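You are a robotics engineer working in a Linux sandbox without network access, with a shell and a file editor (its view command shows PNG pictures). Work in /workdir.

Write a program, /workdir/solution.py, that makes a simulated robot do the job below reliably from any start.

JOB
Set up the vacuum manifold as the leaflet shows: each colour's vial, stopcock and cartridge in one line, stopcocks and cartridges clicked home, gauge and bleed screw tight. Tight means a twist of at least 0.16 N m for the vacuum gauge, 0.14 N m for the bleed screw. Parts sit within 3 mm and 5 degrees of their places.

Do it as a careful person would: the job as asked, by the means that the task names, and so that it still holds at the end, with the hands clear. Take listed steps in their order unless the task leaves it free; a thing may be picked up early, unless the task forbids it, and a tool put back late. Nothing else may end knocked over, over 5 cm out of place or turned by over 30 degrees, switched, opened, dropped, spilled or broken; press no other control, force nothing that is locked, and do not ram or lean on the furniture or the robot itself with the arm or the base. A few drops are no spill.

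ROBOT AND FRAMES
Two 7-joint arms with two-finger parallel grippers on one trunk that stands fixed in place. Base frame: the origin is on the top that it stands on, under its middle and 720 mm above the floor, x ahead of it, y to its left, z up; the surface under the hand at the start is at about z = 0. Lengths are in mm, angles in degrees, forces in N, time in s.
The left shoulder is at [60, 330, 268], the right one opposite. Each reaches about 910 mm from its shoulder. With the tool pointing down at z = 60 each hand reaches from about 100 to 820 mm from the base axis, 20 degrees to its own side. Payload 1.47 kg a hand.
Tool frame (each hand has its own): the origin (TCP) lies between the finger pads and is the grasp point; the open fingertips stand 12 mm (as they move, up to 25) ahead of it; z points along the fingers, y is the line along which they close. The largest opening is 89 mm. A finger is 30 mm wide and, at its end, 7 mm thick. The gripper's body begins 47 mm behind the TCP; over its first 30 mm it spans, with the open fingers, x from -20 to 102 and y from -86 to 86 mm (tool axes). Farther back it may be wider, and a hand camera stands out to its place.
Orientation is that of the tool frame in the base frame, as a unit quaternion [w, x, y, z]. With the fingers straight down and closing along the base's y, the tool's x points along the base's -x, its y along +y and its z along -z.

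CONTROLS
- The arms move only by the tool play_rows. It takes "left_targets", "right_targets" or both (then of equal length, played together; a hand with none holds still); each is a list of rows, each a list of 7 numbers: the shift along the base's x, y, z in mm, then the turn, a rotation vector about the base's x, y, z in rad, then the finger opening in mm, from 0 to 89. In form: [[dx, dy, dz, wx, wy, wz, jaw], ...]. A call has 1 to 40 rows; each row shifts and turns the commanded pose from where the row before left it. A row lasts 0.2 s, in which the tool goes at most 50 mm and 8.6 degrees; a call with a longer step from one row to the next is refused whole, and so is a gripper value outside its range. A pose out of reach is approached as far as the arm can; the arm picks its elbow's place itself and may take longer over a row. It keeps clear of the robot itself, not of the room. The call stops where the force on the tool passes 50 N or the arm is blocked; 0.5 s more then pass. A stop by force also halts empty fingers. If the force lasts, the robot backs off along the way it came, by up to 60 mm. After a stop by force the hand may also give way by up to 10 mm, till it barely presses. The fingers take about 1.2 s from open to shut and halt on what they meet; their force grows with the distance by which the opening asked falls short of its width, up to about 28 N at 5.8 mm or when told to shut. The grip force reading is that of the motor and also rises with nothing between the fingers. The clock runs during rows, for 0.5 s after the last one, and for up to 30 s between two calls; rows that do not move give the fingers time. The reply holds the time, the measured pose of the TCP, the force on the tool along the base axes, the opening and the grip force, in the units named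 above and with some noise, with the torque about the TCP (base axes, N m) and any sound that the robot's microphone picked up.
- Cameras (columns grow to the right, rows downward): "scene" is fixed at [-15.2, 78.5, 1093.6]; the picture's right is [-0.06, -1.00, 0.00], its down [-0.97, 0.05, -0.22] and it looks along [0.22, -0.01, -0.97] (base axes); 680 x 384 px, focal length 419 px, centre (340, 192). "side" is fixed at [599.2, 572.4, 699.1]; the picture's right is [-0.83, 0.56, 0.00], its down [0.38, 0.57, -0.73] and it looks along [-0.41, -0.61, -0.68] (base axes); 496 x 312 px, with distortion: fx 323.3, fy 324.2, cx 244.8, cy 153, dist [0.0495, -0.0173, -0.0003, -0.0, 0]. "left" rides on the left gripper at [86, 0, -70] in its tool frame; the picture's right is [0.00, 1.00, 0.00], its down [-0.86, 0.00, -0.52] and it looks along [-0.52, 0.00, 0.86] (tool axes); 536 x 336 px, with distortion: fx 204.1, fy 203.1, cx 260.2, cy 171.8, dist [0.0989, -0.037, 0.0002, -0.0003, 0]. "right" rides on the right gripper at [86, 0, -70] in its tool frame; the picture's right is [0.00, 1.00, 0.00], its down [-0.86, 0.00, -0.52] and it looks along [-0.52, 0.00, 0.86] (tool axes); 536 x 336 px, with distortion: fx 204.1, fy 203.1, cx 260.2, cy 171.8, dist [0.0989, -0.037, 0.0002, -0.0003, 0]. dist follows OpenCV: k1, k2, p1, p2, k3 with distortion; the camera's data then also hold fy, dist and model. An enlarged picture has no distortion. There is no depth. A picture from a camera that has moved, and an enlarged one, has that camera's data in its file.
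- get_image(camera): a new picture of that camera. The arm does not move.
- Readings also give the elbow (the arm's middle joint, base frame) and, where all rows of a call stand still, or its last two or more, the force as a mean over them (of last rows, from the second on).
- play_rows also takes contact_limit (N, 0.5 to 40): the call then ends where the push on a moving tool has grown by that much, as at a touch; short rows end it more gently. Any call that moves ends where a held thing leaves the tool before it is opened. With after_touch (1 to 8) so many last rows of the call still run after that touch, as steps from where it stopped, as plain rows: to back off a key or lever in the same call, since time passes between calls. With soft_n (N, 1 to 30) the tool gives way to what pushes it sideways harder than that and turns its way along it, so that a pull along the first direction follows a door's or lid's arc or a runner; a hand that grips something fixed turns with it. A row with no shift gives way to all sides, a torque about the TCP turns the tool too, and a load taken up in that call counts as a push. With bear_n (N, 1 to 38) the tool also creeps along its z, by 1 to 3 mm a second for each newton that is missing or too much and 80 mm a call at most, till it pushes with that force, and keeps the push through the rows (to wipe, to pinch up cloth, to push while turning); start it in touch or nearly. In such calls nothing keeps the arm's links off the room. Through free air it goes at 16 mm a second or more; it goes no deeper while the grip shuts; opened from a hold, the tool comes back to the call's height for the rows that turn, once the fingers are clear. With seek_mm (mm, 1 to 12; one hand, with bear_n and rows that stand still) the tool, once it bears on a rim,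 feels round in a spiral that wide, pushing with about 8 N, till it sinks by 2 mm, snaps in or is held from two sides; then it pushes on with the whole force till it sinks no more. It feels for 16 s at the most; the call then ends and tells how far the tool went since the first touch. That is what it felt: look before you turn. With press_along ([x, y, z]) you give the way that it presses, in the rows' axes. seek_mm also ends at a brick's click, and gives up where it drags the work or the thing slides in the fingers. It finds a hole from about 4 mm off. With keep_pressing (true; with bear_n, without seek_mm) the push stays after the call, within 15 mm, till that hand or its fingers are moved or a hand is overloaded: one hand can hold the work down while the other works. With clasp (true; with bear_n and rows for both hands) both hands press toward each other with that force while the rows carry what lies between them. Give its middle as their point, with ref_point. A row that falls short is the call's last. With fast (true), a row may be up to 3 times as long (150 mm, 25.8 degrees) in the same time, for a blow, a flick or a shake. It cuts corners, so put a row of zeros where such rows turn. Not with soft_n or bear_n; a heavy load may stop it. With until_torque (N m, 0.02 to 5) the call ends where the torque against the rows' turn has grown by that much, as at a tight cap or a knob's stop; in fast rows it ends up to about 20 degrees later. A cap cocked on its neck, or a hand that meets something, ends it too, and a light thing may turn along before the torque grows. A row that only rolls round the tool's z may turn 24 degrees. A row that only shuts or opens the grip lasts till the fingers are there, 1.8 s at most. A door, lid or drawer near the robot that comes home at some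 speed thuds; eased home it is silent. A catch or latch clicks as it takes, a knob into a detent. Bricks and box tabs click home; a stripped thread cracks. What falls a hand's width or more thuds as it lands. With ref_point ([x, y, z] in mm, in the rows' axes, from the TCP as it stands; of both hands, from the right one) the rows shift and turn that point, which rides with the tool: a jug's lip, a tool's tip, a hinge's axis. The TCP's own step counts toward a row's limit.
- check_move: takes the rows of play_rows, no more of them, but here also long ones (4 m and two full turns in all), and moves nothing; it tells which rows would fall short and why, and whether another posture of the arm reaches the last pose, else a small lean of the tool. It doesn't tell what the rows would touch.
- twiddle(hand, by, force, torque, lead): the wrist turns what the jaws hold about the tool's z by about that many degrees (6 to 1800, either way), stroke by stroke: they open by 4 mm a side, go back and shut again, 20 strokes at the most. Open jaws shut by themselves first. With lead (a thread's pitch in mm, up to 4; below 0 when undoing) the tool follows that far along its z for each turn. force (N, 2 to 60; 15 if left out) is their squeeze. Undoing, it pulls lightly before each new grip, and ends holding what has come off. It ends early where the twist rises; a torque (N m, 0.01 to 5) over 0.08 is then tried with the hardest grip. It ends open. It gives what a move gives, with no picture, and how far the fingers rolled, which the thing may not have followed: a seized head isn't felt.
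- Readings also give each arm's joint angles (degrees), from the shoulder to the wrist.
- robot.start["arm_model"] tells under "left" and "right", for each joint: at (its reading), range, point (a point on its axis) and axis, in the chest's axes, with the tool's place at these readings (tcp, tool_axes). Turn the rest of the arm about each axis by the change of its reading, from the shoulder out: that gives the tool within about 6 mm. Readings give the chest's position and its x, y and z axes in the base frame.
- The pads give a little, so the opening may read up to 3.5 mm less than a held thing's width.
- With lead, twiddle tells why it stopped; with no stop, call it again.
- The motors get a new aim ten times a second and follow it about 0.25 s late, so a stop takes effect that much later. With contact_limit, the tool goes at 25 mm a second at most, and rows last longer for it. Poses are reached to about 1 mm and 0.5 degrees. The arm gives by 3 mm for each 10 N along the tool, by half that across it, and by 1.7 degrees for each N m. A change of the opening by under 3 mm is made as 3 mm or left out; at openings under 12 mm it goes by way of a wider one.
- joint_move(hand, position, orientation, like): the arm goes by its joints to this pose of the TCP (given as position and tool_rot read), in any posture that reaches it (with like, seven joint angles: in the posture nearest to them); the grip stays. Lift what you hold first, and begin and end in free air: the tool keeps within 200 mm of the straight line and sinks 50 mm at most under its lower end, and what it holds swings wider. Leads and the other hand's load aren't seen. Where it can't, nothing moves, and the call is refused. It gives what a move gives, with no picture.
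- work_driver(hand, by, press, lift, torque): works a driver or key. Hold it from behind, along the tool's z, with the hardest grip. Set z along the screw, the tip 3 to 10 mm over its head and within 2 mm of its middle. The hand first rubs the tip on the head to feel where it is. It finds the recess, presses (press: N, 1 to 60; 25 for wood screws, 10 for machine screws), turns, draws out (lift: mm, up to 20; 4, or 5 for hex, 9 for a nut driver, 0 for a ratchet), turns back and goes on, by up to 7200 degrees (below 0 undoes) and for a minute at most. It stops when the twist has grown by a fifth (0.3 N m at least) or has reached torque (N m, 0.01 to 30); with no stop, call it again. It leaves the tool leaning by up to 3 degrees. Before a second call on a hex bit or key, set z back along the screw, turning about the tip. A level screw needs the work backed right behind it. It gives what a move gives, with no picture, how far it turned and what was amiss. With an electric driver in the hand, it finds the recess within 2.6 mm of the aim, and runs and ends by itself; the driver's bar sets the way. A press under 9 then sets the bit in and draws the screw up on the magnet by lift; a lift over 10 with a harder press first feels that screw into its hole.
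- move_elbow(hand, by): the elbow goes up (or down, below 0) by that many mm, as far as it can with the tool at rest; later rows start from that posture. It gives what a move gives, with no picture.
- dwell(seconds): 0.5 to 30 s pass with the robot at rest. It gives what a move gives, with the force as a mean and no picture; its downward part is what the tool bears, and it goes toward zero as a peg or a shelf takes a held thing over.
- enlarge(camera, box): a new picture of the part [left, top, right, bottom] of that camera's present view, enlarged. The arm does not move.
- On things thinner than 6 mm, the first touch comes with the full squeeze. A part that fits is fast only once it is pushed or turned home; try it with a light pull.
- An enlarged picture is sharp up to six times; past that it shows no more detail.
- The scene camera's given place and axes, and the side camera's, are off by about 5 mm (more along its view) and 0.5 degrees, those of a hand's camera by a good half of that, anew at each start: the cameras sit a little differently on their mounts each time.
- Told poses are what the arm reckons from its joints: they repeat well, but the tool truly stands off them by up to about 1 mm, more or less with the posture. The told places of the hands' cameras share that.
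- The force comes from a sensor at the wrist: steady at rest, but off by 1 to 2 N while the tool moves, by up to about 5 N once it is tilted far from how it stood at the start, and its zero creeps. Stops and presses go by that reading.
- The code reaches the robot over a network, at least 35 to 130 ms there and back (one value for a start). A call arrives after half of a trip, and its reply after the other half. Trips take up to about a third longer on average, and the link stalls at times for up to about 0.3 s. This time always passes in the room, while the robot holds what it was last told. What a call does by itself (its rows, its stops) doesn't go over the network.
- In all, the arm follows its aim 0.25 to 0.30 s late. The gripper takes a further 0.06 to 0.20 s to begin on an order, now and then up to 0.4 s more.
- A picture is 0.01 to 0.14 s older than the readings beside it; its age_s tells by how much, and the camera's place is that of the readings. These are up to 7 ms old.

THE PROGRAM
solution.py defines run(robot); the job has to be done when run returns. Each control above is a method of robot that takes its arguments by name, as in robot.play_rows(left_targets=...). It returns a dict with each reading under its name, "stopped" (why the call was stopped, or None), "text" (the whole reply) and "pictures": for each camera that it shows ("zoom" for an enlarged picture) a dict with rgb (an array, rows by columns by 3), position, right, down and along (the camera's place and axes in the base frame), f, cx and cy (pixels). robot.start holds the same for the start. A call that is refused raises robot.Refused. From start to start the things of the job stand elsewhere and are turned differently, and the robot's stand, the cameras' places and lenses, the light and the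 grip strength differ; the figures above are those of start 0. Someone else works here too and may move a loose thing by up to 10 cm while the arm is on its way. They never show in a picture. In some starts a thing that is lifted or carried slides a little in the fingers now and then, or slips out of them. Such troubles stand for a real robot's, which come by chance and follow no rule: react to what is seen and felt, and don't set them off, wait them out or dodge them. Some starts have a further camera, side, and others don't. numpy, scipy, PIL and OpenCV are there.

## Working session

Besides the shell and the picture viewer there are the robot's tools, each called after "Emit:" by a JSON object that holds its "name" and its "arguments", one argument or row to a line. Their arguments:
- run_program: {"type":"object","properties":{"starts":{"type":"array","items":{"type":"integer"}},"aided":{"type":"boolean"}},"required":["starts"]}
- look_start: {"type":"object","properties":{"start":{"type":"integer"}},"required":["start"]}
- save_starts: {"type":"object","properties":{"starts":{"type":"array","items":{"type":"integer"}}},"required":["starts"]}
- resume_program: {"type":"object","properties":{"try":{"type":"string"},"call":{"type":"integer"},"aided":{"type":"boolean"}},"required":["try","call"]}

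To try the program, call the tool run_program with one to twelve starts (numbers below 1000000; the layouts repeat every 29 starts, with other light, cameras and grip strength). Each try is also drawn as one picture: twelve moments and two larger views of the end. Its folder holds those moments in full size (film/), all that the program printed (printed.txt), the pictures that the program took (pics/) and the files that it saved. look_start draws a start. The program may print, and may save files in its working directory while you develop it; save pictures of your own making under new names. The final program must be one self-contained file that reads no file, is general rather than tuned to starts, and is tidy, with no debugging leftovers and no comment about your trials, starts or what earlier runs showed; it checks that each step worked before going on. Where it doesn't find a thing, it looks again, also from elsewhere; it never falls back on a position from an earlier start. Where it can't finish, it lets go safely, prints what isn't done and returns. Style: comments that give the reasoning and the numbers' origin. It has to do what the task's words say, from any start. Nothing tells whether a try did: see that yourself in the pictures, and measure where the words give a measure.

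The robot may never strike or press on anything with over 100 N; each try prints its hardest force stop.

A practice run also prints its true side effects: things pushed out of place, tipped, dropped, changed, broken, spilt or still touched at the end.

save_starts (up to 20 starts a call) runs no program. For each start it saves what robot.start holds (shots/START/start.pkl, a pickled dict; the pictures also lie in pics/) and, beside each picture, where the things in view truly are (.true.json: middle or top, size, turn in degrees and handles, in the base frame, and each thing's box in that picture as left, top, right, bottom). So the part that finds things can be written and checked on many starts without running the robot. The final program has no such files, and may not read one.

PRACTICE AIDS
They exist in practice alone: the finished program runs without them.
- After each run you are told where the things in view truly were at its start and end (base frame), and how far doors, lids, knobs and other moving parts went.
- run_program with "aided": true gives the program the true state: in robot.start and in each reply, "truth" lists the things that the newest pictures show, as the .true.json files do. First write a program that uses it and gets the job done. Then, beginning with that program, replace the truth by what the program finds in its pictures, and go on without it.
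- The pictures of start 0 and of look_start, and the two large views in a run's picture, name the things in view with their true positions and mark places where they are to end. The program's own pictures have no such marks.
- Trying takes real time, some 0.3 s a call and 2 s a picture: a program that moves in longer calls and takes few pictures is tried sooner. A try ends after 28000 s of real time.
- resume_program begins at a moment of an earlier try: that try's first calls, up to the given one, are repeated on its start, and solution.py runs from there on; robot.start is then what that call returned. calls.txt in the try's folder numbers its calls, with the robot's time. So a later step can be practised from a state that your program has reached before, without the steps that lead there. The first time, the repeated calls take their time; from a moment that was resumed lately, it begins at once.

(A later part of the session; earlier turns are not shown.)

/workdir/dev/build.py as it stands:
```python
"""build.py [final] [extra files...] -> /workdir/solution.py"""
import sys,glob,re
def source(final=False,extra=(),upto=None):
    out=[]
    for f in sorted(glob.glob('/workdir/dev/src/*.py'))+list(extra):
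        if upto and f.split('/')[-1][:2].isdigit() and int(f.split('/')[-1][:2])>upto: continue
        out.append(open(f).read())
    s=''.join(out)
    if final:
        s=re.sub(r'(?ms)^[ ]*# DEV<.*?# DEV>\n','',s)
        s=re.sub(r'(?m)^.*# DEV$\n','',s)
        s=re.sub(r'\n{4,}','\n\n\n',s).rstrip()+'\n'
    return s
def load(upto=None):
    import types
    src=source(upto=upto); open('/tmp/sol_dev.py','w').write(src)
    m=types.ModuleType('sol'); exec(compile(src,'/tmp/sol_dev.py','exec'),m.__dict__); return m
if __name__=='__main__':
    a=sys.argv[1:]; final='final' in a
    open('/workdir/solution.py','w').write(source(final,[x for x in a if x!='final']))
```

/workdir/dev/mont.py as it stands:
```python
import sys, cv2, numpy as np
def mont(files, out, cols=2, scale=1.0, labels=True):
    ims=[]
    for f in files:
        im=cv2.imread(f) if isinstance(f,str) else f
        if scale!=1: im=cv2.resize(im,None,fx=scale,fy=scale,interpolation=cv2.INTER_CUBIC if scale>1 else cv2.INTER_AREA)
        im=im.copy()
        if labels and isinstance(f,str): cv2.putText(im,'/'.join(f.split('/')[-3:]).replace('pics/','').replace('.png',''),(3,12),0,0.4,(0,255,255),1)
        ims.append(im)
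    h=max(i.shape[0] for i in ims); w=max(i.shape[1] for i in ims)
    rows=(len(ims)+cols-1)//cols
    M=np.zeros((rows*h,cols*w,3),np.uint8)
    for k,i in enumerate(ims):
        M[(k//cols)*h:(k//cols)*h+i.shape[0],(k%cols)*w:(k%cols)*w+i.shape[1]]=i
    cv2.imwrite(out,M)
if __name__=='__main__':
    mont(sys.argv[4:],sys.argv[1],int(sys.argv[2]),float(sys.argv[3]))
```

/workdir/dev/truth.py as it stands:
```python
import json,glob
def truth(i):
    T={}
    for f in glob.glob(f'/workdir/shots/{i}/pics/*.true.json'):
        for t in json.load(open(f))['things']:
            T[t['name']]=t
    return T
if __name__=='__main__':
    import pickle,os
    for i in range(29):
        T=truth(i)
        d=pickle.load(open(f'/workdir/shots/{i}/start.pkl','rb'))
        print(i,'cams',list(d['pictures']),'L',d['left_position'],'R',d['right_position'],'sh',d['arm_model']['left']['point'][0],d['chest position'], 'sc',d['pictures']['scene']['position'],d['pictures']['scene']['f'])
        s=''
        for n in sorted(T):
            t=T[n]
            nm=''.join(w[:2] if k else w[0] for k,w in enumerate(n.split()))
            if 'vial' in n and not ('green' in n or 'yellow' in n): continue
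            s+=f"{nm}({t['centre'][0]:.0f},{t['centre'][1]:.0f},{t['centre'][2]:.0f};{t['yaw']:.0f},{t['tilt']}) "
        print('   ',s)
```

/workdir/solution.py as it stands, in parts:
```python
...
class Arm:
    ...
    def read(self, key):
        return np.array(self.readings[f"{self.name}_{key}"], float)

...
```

```bash
cd /workdir && python dev/build.py && python -c "import ast;ast.parse(open('solution.py').read())"
```

```text
(no output)
```

Emit:
{"name": "run_program", "arguments": {
  "starts": [0,1,2,4],
  "aided": true
}}

```text
start 0: the program ran to its end; ended at 982 s after 648 calls; force stops 0; side effects: none; picture: runs/016_start0/film.png
truly, at the start (base frame, mm): manifold lid middle [131.0, 59.0, 19.0], turned 93.0 degrees; red collection vial middle [347.0, 313.0, 42.0], turned -76.0 degrees; yellow collection vial middle [258.0, 290.0, 42.0], turned -76.0 degrees; green collection vial middle [392.0, 324.0, 42.0], turned -76.0 degrees; blue collection vial middle [303.0, 301.0, 42.0], turned -76.0 degrees; vacuum gauge middle [345.0, -359.0, 19.0], turned -73.0 degrees; bleed screw middle [39.0, -175.0, 15.0], turned -120.0 degrees; red stopcock middle [437.0, 77.0, 6.0], turned -179.0 degrees; yellow stopcock middle [366.0, -88.0, 5.0], turned -163.0 degrees; green stopcock middle [391.0, -331.0, 6.0], turned 29.0 degrees; blue stopcock middle [45.0, -93.0, 6.0], turned 142.0 degrees; red cartridge middle [392.0, 191.0, 9.0], turned 47.0 degrees; yellow cartridge middle [383.0, 8.0, 9.0], turned -164.0 degrees; green cartridge middle [415.0, -79.0, 9.0], turned -135.0 degrees; blue cartridge middle [106.0, -154.0, 9.0], turned 15.0 degrees; leaflet middle [559.0, 60.0, 133.0], turned -90.0 degrees
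truly, at the end (base frame, mm): manifold lid middle [131.0, 59.0, 19.0], turned 93.0 degrees; red collection vial middle [347.0, 313.0, 42.0], turned -76.0 degrees; yellow collection vial middle [258.0, 290.0, 42.0], turned -76.0 degrees; green collection vial middle [392.0, 324.0, 42.0], turned -76.0 degrees; blue collection vial middle [521.0, -269.0, 37.0], turned 113.0 degrees; vacuum gauge middle [345.0, -359.0, 19.0], turned -73.0 degrees; bleed screw middle [39.0, -175.0, 15.0], turned -120.0 degrees; red stopcock middle [437.0, 77.0, 6.0], turned -179.0 degrees; yellow stopcock middle [366.0, -88.0, 5.0], turned -163.0 degrees; green stopcock middle [391.0, -331.0, 6.0], turned 29.0 degrees; blue stopcock middle [45.0, -93.0, 6.0], turned 142.0 degrees; red cartridge middle [392.0, 191.0, 9.0], turned 47.0 degrees; yellow cartridge middle [383.0, 8.0, 9.0], turned -164.0 degrees; green cartridge middle [415.0, -79.0, 9.0], turned -135.0 degrees; blue cartridge middle [106.0, -154.0, 9.0], turned 15.0 degrees; pump head middle [270.0, -700.0, 62.0], turned -90.0 degrees
the green vial isn't where it was
the green vial isn't where it was
the yellow vial isn't where it was
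the yellow vial isn't where it was
the yellow vial isn't where it was
the green vial isn't where it was
the red vial isn't where it was
the red vial isn't where it was
the red vial isn't where it was
the blue vial isn't where it was
the blue vial isn't where it was
the blue vial isn't where it was
the yellow vial isn't where it was
the green vial isn't where it was
the red vial isn't where it was
the yellow vial isn't where it was
the blue vial isn't where it was
the yellow vial isn't where it was
the green vial isn't where it was
the green vial isn't where it was
the red vial isn't where it was
the blue vial isn't where it was
the blue vial isn't where it was
the red vial isn't where it was
the green vial isn't where it was
the green vial isn't where it was
the green vial isn't where it was
the blue vial isn't where it was
the blue vial isn't where it was
the yellow vial isn't where it was
the manifold has moved
the manifold has moved
the yellow vial isn't where it was
the right arm has no clear way
the red vial isn't where it was
the red vial isn't where it was
the red vial isn't where it was
the blue vial isn't where it was
joint_move was refused: it found no way there; nothing moved
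the yellow vial isn't where it was
the green vial isn't where it was
the green vial isn't where it was
the green vial isn't where it was
the yellow vial isn't where it was
the red vial isn't where it was
the red vial isn't where it was
the red vial isn't where it was
Not set in: red vial, yellow vial, green vial, blue vial, red stopcock, yellow stopcock, green stopcock, blue stopcock, red cartridge, yellow cartridge, green cartridge, blue cartridge, vacuum gauge, bleed screw, manifold lid

start 1: the program ran to its end; ended at 582 s after 487 calls; force stops 0; side effects: none; picture: runs/016_start1/film.png
truly, at the start (base frame, mm): manifold lid middle [273.0, 419.0, 19.0], turned 9.0 degrees; red collection vial middle [306.0, 530.0, 42.0], turned -87.0 degrees; yellow collection vial middle [214.0, 526.0, 42.0], turned -87.0 degrees; green collection vial middle [352.0, 533.0, 42.0], turned -87.0 degrees; blue collection vial middle [260.0, 528.0, 42.0], turned -87.0 degrees; vacuum gauge middle [89.0, 65.0, 19.0], turned 83.0 degrees; bleed screw middle [408.0, 157.0, 15.0], turned -58.0 degrees; red stopcock middle [171.0, 93.0, 5.0], turned -61.0 degrees; yellow stopcock middle [453.0, 54.0, 6.0], turned -36.0 degrees; green stopcock middle [71.0, -82.0, 6.0], turned -83.0 degrees; blue stopcock middle [479.0, 177.0, 6.0], turned 163.0 degrees; red cartridge middle [216.0, 238.0, 9.0], turned 82.0 degrees; yellow cartridge middle [424.0, -142.0, 9.0], turned -70.0 degrees; green cartridge middle [471.0, -56.0, 9.0], turned -109.0 degrees; blue cartridge middle [349.0, -212.0, 9.0], turned -32.0 degrees; vial holder middle [283.0, 529.0, 13.0], turned -87.0 degrees
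truly, at the end (base frame, mm): manifold lid middle [273.0, 419.0, 19.0], turned 9.0 degrees; red collection vial middle [306.0, 530.0, 42.0], turned -87.0 degrees; yellow collection vial middle [214.0, 526.0, 42.0], turned -87.0 degrees; green collection vial middle [352.0, 533.0, 42.0], turned -87.0 degrees; blue collection vial middle [260.0, 528.0, 42.0], turned -87.0 degrees; vacuum gauge middle [89.0, 65.0, 19.0], turned 83.0 degrees; bleed screw middle [408.0, 157.0, 15.0], turned -58.0 degrees; red stopcock middle [171.0, 93.0, 5.0], turned -61.0 degrees; yellow stopcock middle [453.0, 54.0, 6.0], turned -36.0 degrees; green stopcock middle [71.0, -82.0, 6.0], turned -83.0 degrees; blue stopcock middle [479.0, 177.0, 6.0], turned 163.0 degrees; red cartridge middle [216.0, 238.0, 9.0], turned 82.0 degrees; yellow cartridge middle [424.0, -142.0, 9.0], turned -70.0 degrees; green cartridge middle [471.0, -56.0, 9.0], turned -109.0 degrees; blue cartridge middle [349.0, -212.0, 9.0], turned -32.0 degrees; pump head middle [320.0, -550.0, 62.0], turned -90.0 degrees
the yellow vial isn't where it was
the yellow vial isn't where it was
the blue vial isn't where it was
the green vial isn't where it was
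the green vial isn't where it was
the green vial isn't where it was
the red vial isn't where it was
the red vial isn't where it was
the red vial isn't where it was
the blue vial isn't where it was
the yellow vial isn't where it was
the blue vial isn't where it was
the yellow vial isn't where it was
the yellow vial isn't where it was
the green vial isn't where it was
the green vial isn't where it was
the green vial isn't where it was
the red vial isn't where it was
the red vial isn't where it was
the red vial isn't where it was
the blue vial isn't where it was
the yellow vial isn't where it was
the blue vial isn't where it was
the blue vial isn't where it was
the blue vial isn't where it was
the green vial isn't where it was
the green vial isn't where it was
the red vial isn't where it was
the yellow vial isn't where it was
the blue vial isn't where it was
the red vial isn't where it was
the green vial isn't where it was
the blue vial isn't where it was
the yellow vial isn't where it was
the red vial isn't where it was
the yellow vial isn't where it was
the green vial isn't where it was
the blue vial isn't where it was
the yellow vial isn't where it was
the red vial isn't where it was
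the yellow vial isn't where it was
the green vial isn't where it was
the green vial isn't where it was
the red vial isn't where it was
the red vial isn't where it was
the yellow vial isn't where it was
the blue vial isn't where it was
the blue vial isn't where it was
Not set in: red vial, yellow vial, green vial, blue vial, red stopcock, yellow stopcock, green stopcock, blue stopcock, red cartridge, yellow cartridge, green cartridge, blue cartridge, vacuum gauge, bleed screw, manifold lid

start 2: the program ran to its end; ended at 626 s after 490 calls; force stops 0; side effects: none; picture: runs/016_start2/film.png
truly, at the start (base frame, mm): manifold lid middle [272.0, 415.0, 19.0], turned 11.0 degrees; red collection vial middle [273.0, 575.0, 42.0], turned -69.0 degrees; yellow collection vial middle [187.0, 541.0, 42.0], turned -69.0 degrees; green collection vial middle [316.0, 592.0, 42.0], turned -69.0 degrees; blue collection vial middle [230.0, 558.0, 42.0], turned -69.0 degrees; vacuum gauge middle [448.0, 34.0, 19.0], turned -115.0 degrees; bleed screw middle [458.0, 180.0, 15.0], turned 87.0 degrees; red stopcock middle [338.0, -223.0, 6.0], turned 80.0 degrees; yellow stopcock middle [138.0, 6.0, 6.0], turned -75.0 degrees; green stopcock middle [574.0, -30.0, 6.0], turned 165.0 degrees; blue stopcock middle [387.0, 290.0, 5.0], turned 31.0 degrees; red cartridge middle [142.0, 123.0, 9.0], turned 43.0 degrees; yellow cartridge middle [473.0, -174.0, 9.0], turned 168.0 degrees; green cartridge middle [212.0, 192.0, 9.0], turned 13.0 degrees; blue cartridge middle [171.0, 59.0, 9.0], turned -3.0 degrees; fittings holder middle [320.0, -45.0, 8.0], turned -90.0 degrees
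truly, at the end (base frame, mm): manifold lid middle [272.0, 415.0, 19.0], turned 11.0 degrees; red collection vial middle [273.0, 575.0, 42.0], turned -69.0 degrees; yellow collection vial middle [187.0, 541.0, 42.0], turned -69.0 degrees; green collection vial middle [316.0, 592.0, 42.0], turned -69.0 degrees; blue collection vial middle [230.0, 558.0, 42.0], turned -69.0 degrees; vacuum gauge middle [448.0, 34.0, 19.0], turned -115.0 degrees; bleed screw middle [458.0, 180.0, 15.0], turned 87.0 degrees; red stopcock middle [338.0, -223.0, 6.0], turned 80.0 degrees; yellow stopcock middle [138.0, 6.0, 6.0], turned -75.0 degrees; green stopcock middle [574.0, -30.0, 6.0], turned 165.0 degrees; blue stopcock middle [387.0, 290.0, 5.0], turned 31.0 degrees; red cartridge middle [142.0, 123.0, 9.0], turned 43.0 degrees; yellow cartridge middle [473.0, -174.0, 9.0], turned 168.0 degrees; green cartridge middle [212.0, 192.0, 9.0], turned 13.0 degrees; blue cartridge middle [171.0, 59.0, 9.0], turned -3.0 degrees; pump head middle [320.0, -550.0, 62.0], turned -90.0 degrees
the green vial isn't where it was
the green vial isn't where it was
the green vial isn't where it was
the red vial isn't where it was
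the red vial isn't where it was
the red vial isn't where it was
the blue vial isn't where it was
the yellow vial isn't where it was
the blue vial isn't where it was
the yellow vial isn't where it was
the blue vial isn't where it was
the yellow vial isn't where it was
the green vial isn't where it was
the red vial isn't where it was
the yellow vial isn't where it was
the yellow vial isn't where it was
the yellow vial isn't where it was
the blue vial isn't where it was
the green vial isn't where it was
the red vial isn't where it was
the red vial isn't where it was
the green vial isn't where it was
the blue vial isn't where it was
the blue vial isn't where it was
the yellow vial isn't where it was
the green vial isn't where it was
the green vial isn't where it was
the green vial isn't where it was
the yellow vial isn't where it was
the red vial isn't where it was
the yellow vial isn't where it was
the blue vial isn't where it was
the red vial isn't where it was
the red vial isn't where it was
the blue vial isn't where it was
the blue vial isn't where it was
the green vial isn't where it was
the green vial isn't where it was
the green vial isn't where it was
the red vial isn't where it was
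the yellow vial isn't where it was
the yellow vial isn't where it was
the yellow vial isn't where it was
the blue vial isn't where it was
the red vial isn't where it was
the red vial isn't where it was
the blue vial isn't where it was
the blue vial isn't where it was
Not set in: red vial, yellow vial, green vial, blue vial, red stopcock, yellow stopcock, green stopcock, blue stopcock, red cartridge, yellow cartridge, green cartridge, blue cartridge, vacuum gauge, bleed screw, manifold lid

start 4: the program ran to its end; ended at 933 s after 544 calls; force stops 0; side effects: none; picture: runs/016_start4/film.png
truly, at the start (base frame, mm): manifold lid middle [291.0, 222.0, 19.0], turned 7.0 degrees; red collection vial middle [397.0, 376.0, 42.0], turned -76.0 degrees; yellow collection vial middle [308.0, 353.0, 42.0], turned -76.0 degrees; green collection vial middle [442.0, 387.0, 42.0], turned -76.0 degrees; blue collection vial middle [352.0, 364.0, 42.0], turned -76.0 degrees; vacuum gauge middle [328.0, -390.0, 19.0], turned -179.0 degrees; bleed screw middle [471.0, -120.0, 15.0], turned -152.0 degrees; red stopcock middle [109.0, -225.0, 6.0], turned 161.0 degrees; yellow stopcock middle [510.0, -305.0, 5.0], turned 93.0 degrees; green stopcock middle [440.0, 132.0, 6.0], turned -35.0 degrees; blue stopcock middle [68.0, -79.0, 6.0], turned -12.0 degrees; red cartridge middle [444.0, 15.0, 9.0], turned 68.0 degrees; yellow cartridge middle [442.0, -91.0, 9.0], turned -76.0 degrees; green cartridge middle [141.0, -187.0, 9.0], turned -77.0 degrees; blue cartridge middle [402.0, -147.0, 9.0], turned 79.0 degrees; leaflet middle [605.0, 23.0, 133.0], turned -89.0 degrees
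truly, at the end (base frame, mm): manifold lid middle [291.0, 222.0, 19.0], turned 7.0 degrees; red collection vial middle [397.0, 376.0, 42.0], turned -76.0 degrees; yellow collection vial middle [308.0, 353.0, 42.0], turned -76.0 degrees; green collection vial middle [442.0, 387.0, 42.0], turned -76.0 degrees; blue collection vial middle [352.0, 364.0, 42.0], turned -76.0 degrees; vacuum gauge middle [328.0, -390.0, 19.0], turned -179.0 degrees; bleed screw middle [471.0, -120.0, 15.0], turned -152.0 degrees; red stopcock middle [109.0, -225.0, 6.0], turned 161.0 degrees; yellow stopcock middle [510.0, -305.0, 5.0], turned 93.0 degrees; green stopcock middle [440.0, 132.0, 6.0], turned -35.0 degrees; blue stopcock middle [68.0, -79.0, 6.0], turned -12.0 degrees; red cartridge middle [444.0, 15.0, 9.0], turned 68.0 degrees; yellow cartridge middle [442.0, -91.0, 9.0], turned -76.0 degrees; green cartridge middle [141.0, -187.0, 9.0], turned -77.0 degrees; blue cartridge middle [402.0, -147.0, 9.0], turned 79.0 degrees; pump head middle [320.0, -750.0, 62.0], turned -90.0 degrees
the green vial isn't where it was
the green vial isn't where it was
the yellow vial isn't where it was
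the yellow vial isn't where it was
the red vial isn't where it was
the green vial isn't where it was
the red vial isn't where it was
the red vial isn't where it was
the blue vial isn't where it was
the blue vial isn't where it was
the blue vial isn't where it was
the yellow vial isn't where it was
the yellow vial isn't where it was
the green vial isn't where it was
the green vial isn't where it was
the green vial isn't where it was
the red vial isn't where it was
the yellow vial isn't where it was
the red vial isn't where it was
the red vial isn't where it was
the yellow vial isn't where it was
the blue vial isn't where it was
the blue vial isn't where it was
the blue vial isn't where it was
the yellow vial isn't where it was
the yellow vial isn't where it was
the yellow vial isn't where it was
the green vial isn't where it was
the green vial isn't where it was
the green vial isn't where it was
the red vial isn't where it was
the red vial isn't where it was
the blue vial isn't where it was
the red vial isn't where it was
the blue vial isn't where it was
the blue vial isn't where it was
the right arm has no clear way
the yellow vial isn't where it was
the yellow vial isn't where it was
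the green vial isn't where it was
the green vial isn't where it was
the green vial isn't where it was
the red vial isn't where it was
the red vial isn't where it was
the blue vial isn't where it was
the red vial isn't where it was
the blue vial isn't where it was
the blue vial isn't where it was
Not set in: red vial, yellow vial, green vial, blue vial, red stopcock, yellow stopcock, green stopcock, blue stopcock, red cartridge, yellow cartridge, green cartridge, blue cartridge, vacuum gauge, bleed screw, manifold lid
```

```bash
cd /workdir && cut -c1-330 runs/016_start0/log.txt | head -90
```

```text
   . 4.0 l joint {'dq': 1.6} [429.9, 240.1, 435.4] F [0.3, -0.3, 0.0] gap 88.8 
   . 8.6 r joint {'dq': 1.8} [430.3, -239.7, 435.5] F [0.4, -0.4, -0.1] gap 88.8 
   . 13.3 l joint {'dq': 1.1} [269.9, 240.3, 435.2] F [0.0, 0.1, 0.1] gap 88.8 
   . 18.0 r joint {'dq': 1.1} [270.3, -239.7, 434.8] F [-0.1, -0.4, 0.1] gap 88.8 
find_line tank 0.89 [[280.3, 60.2, -0.0] z[-0.0, 0.0, 1.0] x[-0.0, -1.0, 0.0]]
leaflet 0.29 [[460.7, 58.1, 0.0] z[-0.891, 0.0, 0.454] x[-0.0, -1.0, -0.0]]
leaflet 0.21 [[464.6, -698.4, 0.0] z[-0.891, 0.003, 0.454] x[-0.0, -1.0, 0.0]]
holder 0.35 [[271.6, -194.6, 0.0] z[-0.0, -0.0, 1.0] x[1.0, -0.0, 0.0]]
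find_line manifold lid 0.87 [[132.3, 59.2, -0.0] z[0.0, 0.0, 1.0] x[-0.05, 1.0, -0.0]]
   . 29.9 l joint {'dq': 1.1} [274.4, 24.9, 165.8] F [0.3, -0.2, -0.4] gap 88.8 
   . 34.4 l joint {'dq': 3.5} [274.6, 95.7, 166.0] F [0.1, -0.4, -0.1] gap 88.8 
   . 36.2 l joint {'dq': 0.8} [158.0, 52.6, 178.0] F [0.2, -0.4, 0.1] gap 88.8 
   . 38.2 l joint {'dq': 5.3} [266.9, -56.0, 178.2] F [0.1, -0.3, 0.1] gap 88.8 
   . 40.7 l joint {'dq': 2.1} [504.6, 343.9, 289.5] F [0.3, -0.4, 0.0] gap 88.8 
   . 43.4 l joint {'dq': 1.7} [231.2, 709.7, 399.7] F [0.2, -0.3, -0.1] gap 88.8 
   . 46.6 r joint {'dq': 3.3} [274.2, 95.8, 165.1] F [0.2, -0.5, -0.1] gap 88.8 
   . 51.2 r joint {'dq': 4.0} [274.7, 24.5, 166.0] F [0.3, -0.1, -0.4] gap 88.8 
   . 52.9 r joint {'dq': 2.0} [158.3, 67.7, 178.3] F [0.3, -0.4, -0.5] gap 88.8 
   . 54.8 r joint {'dq': 1.7} [170.6, 8.7, 177.9] F [0.3, -0.4, 0.0] gap 88.8 
calib [-0.36, -1.57, 0.18] [0.14, -0.15, -0.03] [1.41, 0.57, -3.99] [0.04, 0.02, 0.05] [[280.4, 59.8, -0.0] z[-0.0, 0.0, 1.0] x[-0.0, -1.0, 0.0]] [0.3, -0.78, 0.12, 0.27, 0.6, 0.19, 0.01, -1.0, 0.27, 0.05, 0.57, 0.27, 0.2, -0.68, -0.35, -0.2, -0.47, 0.23, 0.06, -0.6, 0.19, 0.09, -0.26, -0.44, 0.02, 1.13, -0.49, -0.37, 0.47, 0.02
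leaflet 0.39 [[463.0, 59.0, 0.0] z[-0.891, 0.001, 0.454] x[-0.0, -1.0, -0.0]]
leaflet 0.17 [[461.9, -698.0, 0.0] z[-0.891, 0.004, 0.454] x[-0.0, -1.0, 0.0]]
holder 0.46 [[270.3, -195.2, 0.0] z[-0.0, 0.0, 1.0] x[1.0, -0.0, 0.0]]
find_line manifold lid 0.87 [[131.8, 59.7, 0.0] z[0.0, -0.0, 1.0] x[-0.05, 1.0, 0.0]]
leads red cartridge [(1.3, [394.0, 190.0, 9.0]), (0.37, [339.0, 315.0, 36.0]), (0.37, [334.0, 362.0, 36.0])]
leads green cartridge [(1.32, [416.0, -78.0, 9.0]), (0.42, [422.0, -69.0, 36.0]), (0.4, [411.0, 374.0, 36.0])]
leads yellow cartridge [(1.24, [383.0, 9.0, 9.0]), (0.35, [236.0, 340.0, 9.0]), (0.34, [237.0, 337.0, 36.0])]
leads blue cartridge [(1.24, [107.0, -153.0, 9.0]), (0.39, [314.0, 349.0, 36.0]), (0.36, [285.0, 350.0, 36.0])]
leads red stopcock [(1.25, [438.0, 77.0, 6.0]), (0.43, [334.0, 320.0, 6.0]), (0.41, [363.0, 321.0, 6.0])]
leads green stopcock [(1.22, [392.0, -330.0, 6.0]), (0.41, [381.0, 382.0, 6.0]), (0.4, [413.0, 335.0, 6.0])]
leads yellow stopcock [(1.1, [366.0, -87.0, 6.0]), (0.45, [231.0, -507.0, 6.0]), (0.21, [135.0, 35.0, 21.0])]
leads red vial [(1.13, [347.0, 313.0, 42.0]), (0.54, [398.0, 195.0, 8.0]), (0.49, [321.0, 398.0, 8.0])]
leads vacuum gauge [(1.06, [346.0, -359.0, 18.0]), (0.52, [350.0, -384.0, 19.0]), (0.38, [67.0, -66.0, 19.0])]
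leads blue vial [(1.08, [303.0, 303.0, 42.0]), (0.57, [288.0, 343.0, 8.0]), (0.54, [72.0, -162.0, 8.0])]
leads yellow vial [(1.05, [259.0, 291.0, 42.0]), (0.72, [240.0, 331.0, 8.0]), (0.71, [264.0, 326.0, 8.0])]
leads green vial [(1.01, [392.0, 324.0, 42.0]), (0.7, [440.0, -52.0, 8.0]), (0.67, [410.0, -86.0, 8.0])]
leads blue stopcock [(0.83, [46.0, -92.0, 6.0]), (0.37, [331.0, -7.0, 6.0]), (0.22, [131.0, 119.0, 21.0])]
leads bleed screw [(0.82, [41.0, -174.0, 15.0]), (0.81, [227.0, -502.0, 15.0]), (0.56, [262.0, 20.0, 10.0])]
vial holder [[325.4, 306.4, -0.0] z[0.0, 0.0, 1.0] x[-0.97, -0.25, 0.0]] [[325.5, 307.7, 0.0] z[0.0, 0.0, 1.0] x[-0.97, -0.24, 0.0]]
   . 87.5 l joint {'dq': 0.5} [330.8, 434.3, 206.4] F [-0.1, -0.6, -0.1] gap 88.8 
   . 89.6 l joint {'dq': 0.6} [330.9, 215.2, 206.9] F [0.1, -0.3, -0.2] gap 88.8 
locate green vial 0.54 [[398.3, 343.6, 95.2] z[-0.109, -0.407, -0.907] x[0.66, -0.71, 0.24]] 0.59 [[393.0, 323.2, 5.0] z[0.0, -0.0, 1.0] x[0.99, 0.13, -0.0]]
locate red vial 0.55 [[332.5, 287.2, -0.7] z[0.263, 0.428, 0.864] x[-0.88, 0.47, 0.03]] 0.55 [[348.3, 312.3, 5.0] z[-0.0, -0.0, 1.0] x[1.0, -0.01, 0.0]]
track vial holder 0.2 [[327.3, 309.4, -0.0] z[0.0, 0.0, 1.0] x[-0.97, -0.25, 0.0]] moved 3.65 pic 34
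PICK green vial left set in cost 0.1 tool [[393.0, 323.2, 88.1] z[0.0, 0.0, -1.0] x[0.38, -0.93, 0.0]] w 16.57 30.57 grip [[-0.0, -0.0, 83.1] z[0.0, 0.0, -1.0] x[0.26, -0.97, 0.0]] pic 34 err [1.0, -0.8, -0.0] tilt 0/0 yaw -76.0
   . 92.4 l play_  [331.1, 215.6, 206.8] F [0.0, -0.3, -0.3] gap 30.4 
   . 95.1 l joint {'dq': 0.3} [393.1, 324.2, 152.9] F [0.2, -0.4, 0.0] gap 30.0 
   . 96.1 l play_  [392.9, 322.9, 154.2] F [-0.1, -0.2, 0.1] gap 30.4 
track green vial 0.0 [[393.0, 323.2, 5.0] z[0.0, -0.0, 1.0] x[0.99, 0.13, -0.0]] moved 0.0 pic 35 err [1.0, -0.8, -0.0] tilt 0/0 yaw -76.0
SETBACK the green vial isn't where it was
   . 98.4 l joint {'dq': 0.8} [394.1, 448.1, 206.4] F [0.0, -0.2, 0.0] gap 30.4 
   . 100.8 l joint {'dq': 0.5} [418.9, 278.8, 192.3] F [0.1, -0.1, 0.0] gap 30.0 
locate green vial 0.53 [[383.4, 313.1, -1.5] z[0.158, 0.172, 0.972] x[0.99, -0.05, -0.15]] 0.59 [[392.9, 323.4, 5.0] z[-0.0, 0.0, 1.0] x[1.0, -0.03, 0.0]]
locate red vial 0.57 [[371.4, 331.0, 97.6] z[-0.412, -0.337, -0.847] x[0.73, -0.67, -0.09]] 0.61 [[348.3, 312.4, 5.0] z[-0.0, -0.0, 1.0] x[1.0, 0.05, 0.0]]
locate blue vial 0.51 [[338.2, 324.9, 112.3] z[-0.46, -0.316, -0.829] x[0.54, -0.84, 0.02]] 0.23 [[308.1, 304.4, 5.0] z[0.0, -0.0, 1.0] x[1.0, -0.01, -0.0]]
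track vial holder 0.29 [[327.5, 310.5, -0.0] z[0.0, 0.0, 1.0] x[-0.97, -0.24, 0.0]] moved 4.69 pic 37
PICK green vial left set in cost 0.1 tool [[392.9, 323.4, 88.1] z[-0.0, -0.0, -1.0] x[0.85, -0.53, -0.0]] w 16.6 30.6 grip [[0.0, 0.0, 83.1] z[-0.0, -0.0, -1.0] x[0.87, -0.5, -0.0]] pic 37 err [0.9, -0.6, -0.0] tilt 0/0 yaw -76.0
   . 102.8 l play_  [419.0, 278.9, 192.4] F [0.0, 0.0, -0.2] gap 30.0 
   . 104.9 l joint {'dq': 0.6} [393.0, 322.9, 153.9] F [0.3, -0.3, 0.1] gap 30.4 
   . 105.8 l play_  [393.2, 323.8, 152.6] F [-0.3, 0.1, 0.1] gap 30.4 
track green vial 0.0 [[392.9, 323.4, 5.0] z[-0.0, 0.0, 1.0] x[1.0, -0.03, 0.0]] moved 0.0 pic 38 err [0.9, -0.6, -0.0] tilt 0/0 yaw -76.0
SETBACK the green vial isn't where it was
   . 107.8 l joint {'dq': 1.1} [322.2, 399.1, 206.2] F [-0.2, -0.6, -0.3] gap 30.4 
   . 111.0 l joint {'dq': 2.0} [366.4, 228.1, 206.5] F [0.0, 0.1, -0.1] gap 30.0 
locate yellow vial 0.55 [[247.2, 285.5, 5.2] z[0.261, 0.09, 0.961] x[0.96, 0.02, -0.26]] 0.49 [[262.1, 290.7, 5.0] z[0.0, 0.0, 1.0] x[1.0, -0.01, -0.0]]
track vial holder 0.15 [[327.4, 305.5, -0.0] z[0.0, 0.0, 1.0] x[-0.97, -0.23, 0.0]] moved 5.07 pic 40
PICK yellow vial right set in cost 0.3 tool [[262.1, 290.7, 88.1] z[-0.0, 0.0, -1.0] x[-0.72, -0.7, 0.0]] w 16.6 30.6 grip [[0.0, 0.0, 83.1] z[-0.0, -0.0, -1.0] x[-0.71, -0.71, 0.0]] pic 40 err [4.1, 0.7, -0.0] tilt 0/0 yaw -76.0
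   . 114.7 r play_  [170.6, 9.0, 177.9] F [0.4, -0.3, -0.3] gap 30.8 
   . 117.9 l joint {'dq': 0.2} [230.4, 709.8, 400.2] F [-0.1, -0.1, -0.2] gap 30.0 
   . 121.1 r joint {'dq': 3.1} [301.4, -106.2, 164.8] F [0.1, -0.3, -0.1] gap 30.8 
   . 127.7 r joint {'dq': 4.7} [262.3, 290.4, 152.9] F [0.4, -0.2, 0.1] gap 30.8 
   . 128.6 r play_  [262.6, 290.4, 153.4] F [0.4, -0.1, -0.5] gap 30.8 
track yellow vial 0.0 [[262.1, 290.7, 5.0] z[0.0, 0.0, 1.0] x[1.0, -0.01, -0.0]] moved 0.0 pic 41 err [4.1, 0.7, -0.0] tilt 0/0 yaw -76.0
SETBACK the yellow vial isn't where it was
   . 132.7 r joint {'dq': 0.3} [548.8, -50.4, 297.3] F [0.5, -0.5, -0.5] gap 30.8 
   . 135.2 r joint {'dq': 3.6} [494.3, -423.8, 381.0] F [0.3, 0.2, -0.3] gap 30.8 
   . 136.8 r joint {'dq': 3.0} [229.0, -709.7, 400.1] F [0.2, -0.4, -0.3] gap 30.8 
   . 138.9 l joint {'dq': 0.8} [372.3, 352.2, 206.4] F [-0.2, 0.2, 0.3] gap 30.4 
   . 142.0 l joint {'dq': 0.8} [323.4, 181.4, 206.5] F [-0.2, -0.4, -0.2] gap 30.0 
locate yellow vial 0.54 [[249.8, 291.0, 5.7] z[0.203, -0.038, 0.978] x[0.98, 0.04, -0.2]] 0.53 [[261.9, 288.9, 5.0] z[0.0, -0.0, 1.0] x[0.97, -0.22, -0.0]]
track vial holder 0.31 [[326.8, 306.0, -0.0] z[0.0, 0.0, 1.0] x[-0.97, -0.24, 0.0]] moved 4.63 pic 43
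PICK yellow vial right set in cost 0.3 tool [[261.9, 288.9, 88.1] z[-0.0, -0.0, -1.0] x[-0.73, 0.68, 0.0]] w 16.6 30.6 grip [[0.0, -0.0, 83.1] z[-0.0, -0.0, -1.0] x[-0.87, 0.5, 0.0]] pic 43 err [3.9, -1.1, -0.0] tilt 0/0 yaw -76.0
   . 145.5 r play_  [230.7, -709.6, 400.1] F [0.6, -0.2, -0.4] gap 30.8 
   . 148.2 l joint {'dq': 0.4} [229.0, 710.0, 399.8] F [-0.1, -0.6, -0.1] gap 30.4 
   . 151.7 r joint {'dq': 0.8} [401.9, -529.4, 380.1] F [0.3, -0.3, -0.3] gap 30.8 
   . 154.3 r joint {'dq': 1.1} [562.3, -138.6, 337.4] F [0.5, -0.2, -0.1] gap 30.8 
   . 156.1 r joint {'dq': 1.9} [261.0, 287.2, 213.2] F [-0.1, 0.1, -0.4] gap 30.8 
   . 157.9 r joint {'dq': 1.5} [261.5, 289.3, 153.7] F [0.7, -0.3, -0.1] gap 30.8 
   . 159.6 r play_  [261.9, 289.1, 152.3] F [0.7, -0.2, 0.0] gap 30.8 
track yellow vial 0.0 [[261.9, 288.9, 5.0] z[0.0, -0.0, 1.0] x[0.97, -0.22, -0.0]] moved 0.0 pic 44 err [3.9, -1.1, -0.0] tilt 0/0 yaw -76.0
```

View /workdir/runs/016_start0/film.png

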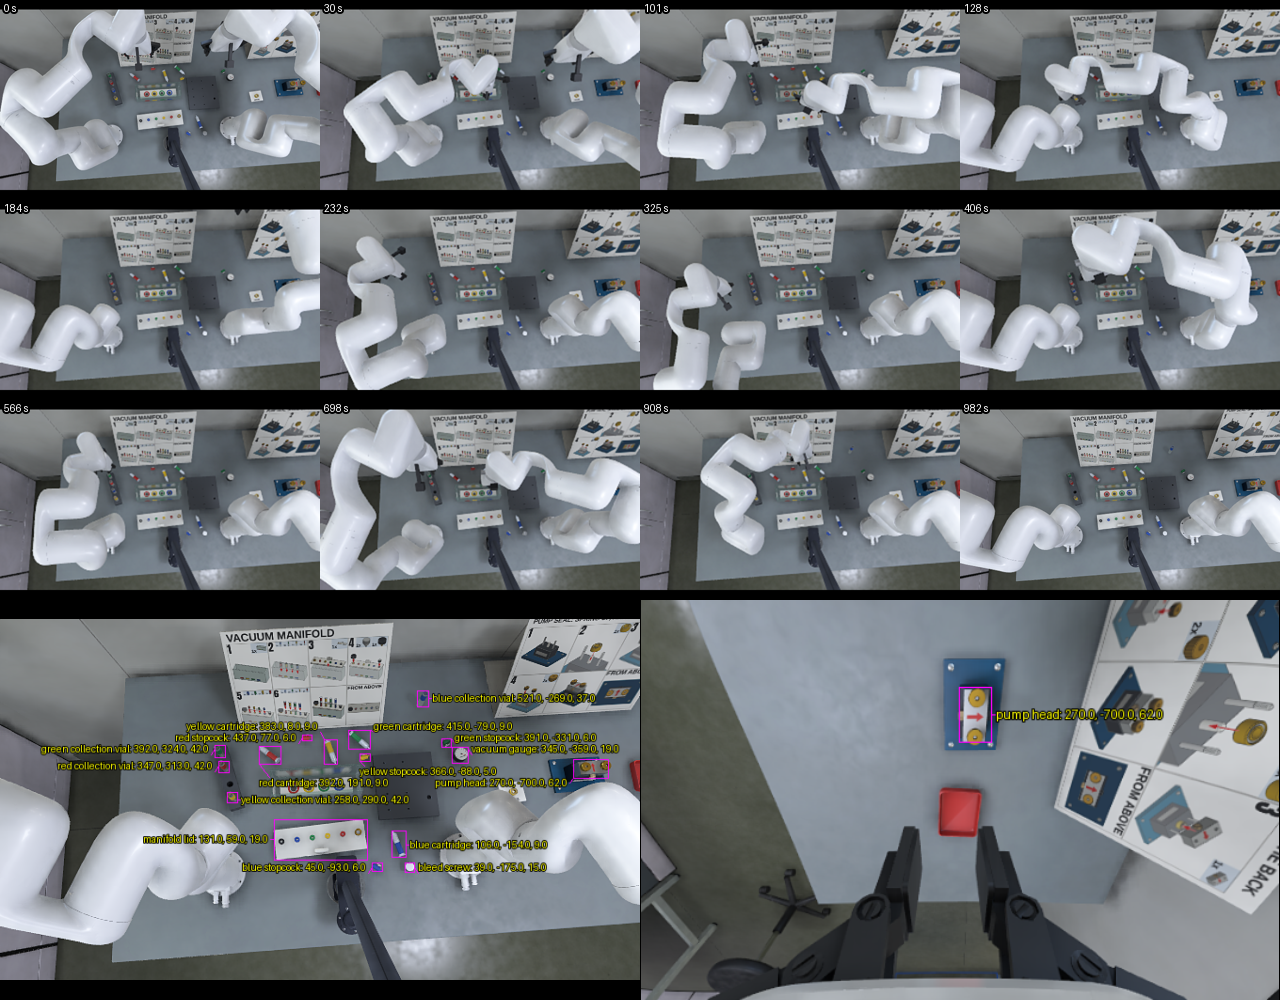

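```bash
cd /workdir && ls runs/016_start0 runs/016_start0/pics | head -40; ls runs/016_start0/pics | wc -l; du -sh runs/016_start0; df -h . | tail -1; head -30 runs/016_start0/calls.txt | cut -c1-200; cat dev/rv.py dev/vt.py; cat runs/016_start0/pics/$(ls runs/016_start0/pics | grep json | sed -n 40p)
```

```text
runs/016_start0:
calls.txt
cams.pkl
film
film.png
log.txt
pics
printed.txt
solution.py
state.pkl

runs/016_start0/pics:
000_left.json
000_left.png
000_right.json
000_right.png
000_scene.json
000_scene.png
000_side.json
000_side.png
002_zoom.json
002_zoom.png
003_zoom.json
003_zoom.png
004_zoom.json
004_zoom.png
005_zoom.json
005_zoom.png
006_zoom.json
006_zoom.png
007_zoom.json
007_zoom.png
010_zoom.json
010_zoom.png
011_zoom.json
011_zoom.png
012_zoom.json
012_zoom.png
013_zoom.json
013_zoom.png
444
50M	runs/016_start0
/dev/vda        252G  2.1G   80G   3% /
1 4.0 s joint_move
2 4.1 s enlarge
3 4.2 s enlarge
4 4.3 s enlarge
5 4.4 s enlarge
6 4.5 s enlarge
7 4.6 s enlarge
8 8.6 s joint_move
9 8.7 s enlarge
10 8.8 s enlarge
11 8.9 s enlarge
12 9.0 s enlarge
13 9.1 s enlarge
14 9.2 s enlarge
15 13.3 s joint_move
16 13.4 s enlarge
17 13.5 s enlarge
18 13.6 s enlarge
19 13.8 s enlarge
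20 13.8 s enlarge
21 13.9 s enlarge
22 18.0 s joint_move
23 18.1 s enlarge
24 18.2 s enlarge
25 18.3 s enlarge
26 18.4 s enlarge
27 18.5 s enlarge
28 18.6 s enlarge
29 29.9 s joint_move
30 30.0 s enlarge
# reload the views of a d1 run
import sys,pickle; sys.path.insert(0,'/workdir/dev')
from vt import *
def quiet(): S.note=lambda *a: None
def loud(): S.note=lambda *a: print(*[np.round(x[:3,3],1).tolist()+np.round(x[:3,2],2).tolist() if isinstance(x,np.ndarray) and x.shape==(4,4) else (round(float(x),2) if isinstance(x,float) else x) for x in a])
class Run:
    def __init__(s,d):
        s.dir=f'/workdir/runs/{d}'; s.start=int(d.split('start')[1]); s.o=o=pickle.load(open(s.dir+'/out.pkl','rb'))
        class R: start=pickle.load(open(f'/workdir/shots/{s.start%29}/start.pkl','rb'))
        s.room=S.Room(); rd=dict(R.start); s.A={n:S.Arm(R,n,s.room,rd) for n in('left','right')}
        s.A['left'].other=s.A['right']; s.A['right'].other=s.A['left']
        for n,a in s.A.items(): a.camera.correction=o['corr'][n]; a.camera.gains=o['gains'][n]
        s.sc=sc=S.Scout(s.room,list(s.A.values())); sc.tank.pose=o['tank']
        for t,p in zip(sc.holders+sc.leaflets,o['furniture']): t.pose=p
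        for p in sc.parts+[sc.lid]: p.pose=o['lead'][p.name]
        s.P={p.name:p for p in sc.parts+[sc.lid]}
        files=sorted(glob.glob(s.dir+'/pics/*_zoom.png')); s.files=[]; k=0
        for n,cx in o['views']: s.files.append((n,files[k:k+len(cx)])); k+=len(cx)
        s.T=truth(s.start%29); s.cache={}
    def view(s,i):
        if i not in s.cache: n,f=s.files[i]; s.cache[i]=view(f,s.A[n].camera)
        return s.cache[i]
    def used(s,name): return [s.view(i) for i in range(*s.o['used'][name])]
    def true(s,name): return s.T.get(name.replace(' vial',' collection vial'))
# offline vision tools
import sys,glob,json,numpy as np,cv2,time
sys.path.insert(0,'/workdir/dev')
import build,geo
from mont import mont
from truth import truth
S=build.load()
class Cam:
    def __init__(s): s.correction=np.eye(4); s.gain=None
    def balance(s,rgb):
        if s.gain is None:
            m=np.median(rgb,(0,1)); s.gain=(m.mean()/m*[.94,1,1.04]).astype(np.float32)
        return s.gain
def view(files,cam=None):
    if isinstance(files,str): files=[files]
    return S.View([geo.load(f) for f in files],cam or Cam())
def draw(v,shape,pose,size=300,span=None,gain=1.2,screens=()):
    c=S.place(pose,shape.middle); uv=v.pixel(c); mm=(c-v.eye)@v.pose[:3,2]/v.f
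    span=span or 2.3*shape.radius; k=size/(span/mm)
    M=np.array([[k,0,size/2-k*uv[0]],[0,k,size/2-k*uv[1]]])
    im=np.clip(cv2.warpAffine(v.rgb,M,(size,size),flags=cv2.INTER_CUBIC)*gain,0,255).astype(np.uint8)[...,::-1].copy()
    h,p,ac,off,sure,step,_=S.find_edges(v,shape,pose[None],1.2,screens)
    for q,o,s,st in zip(v.pixel(p),off,sure,step):
        met=s*s/(1+(o/max(st,.65))**4)
        cv2.circle(im,tuple(np.round((M@[*q,1])*8).astype(int)),9,(255,255,0) if met>.5 else (255,0,255),-1,cv2.LINE_AA,3)
    return im
def label(im,t):
    cv2.putText(im,t,(2,12),0,0.42,(0,255,255),1); return im
{"position": [468.3, 404.7, 277.2], "right": [-0.5037, -0.8638, -0.0009], "down": [-0.7414, 0.4318, 0.5138], "along": [-0.4435, 0.2594, -0.8579], "f": 489.3, "cx": 24.5, "cy": 394.8, "age_s": 0.033}
```

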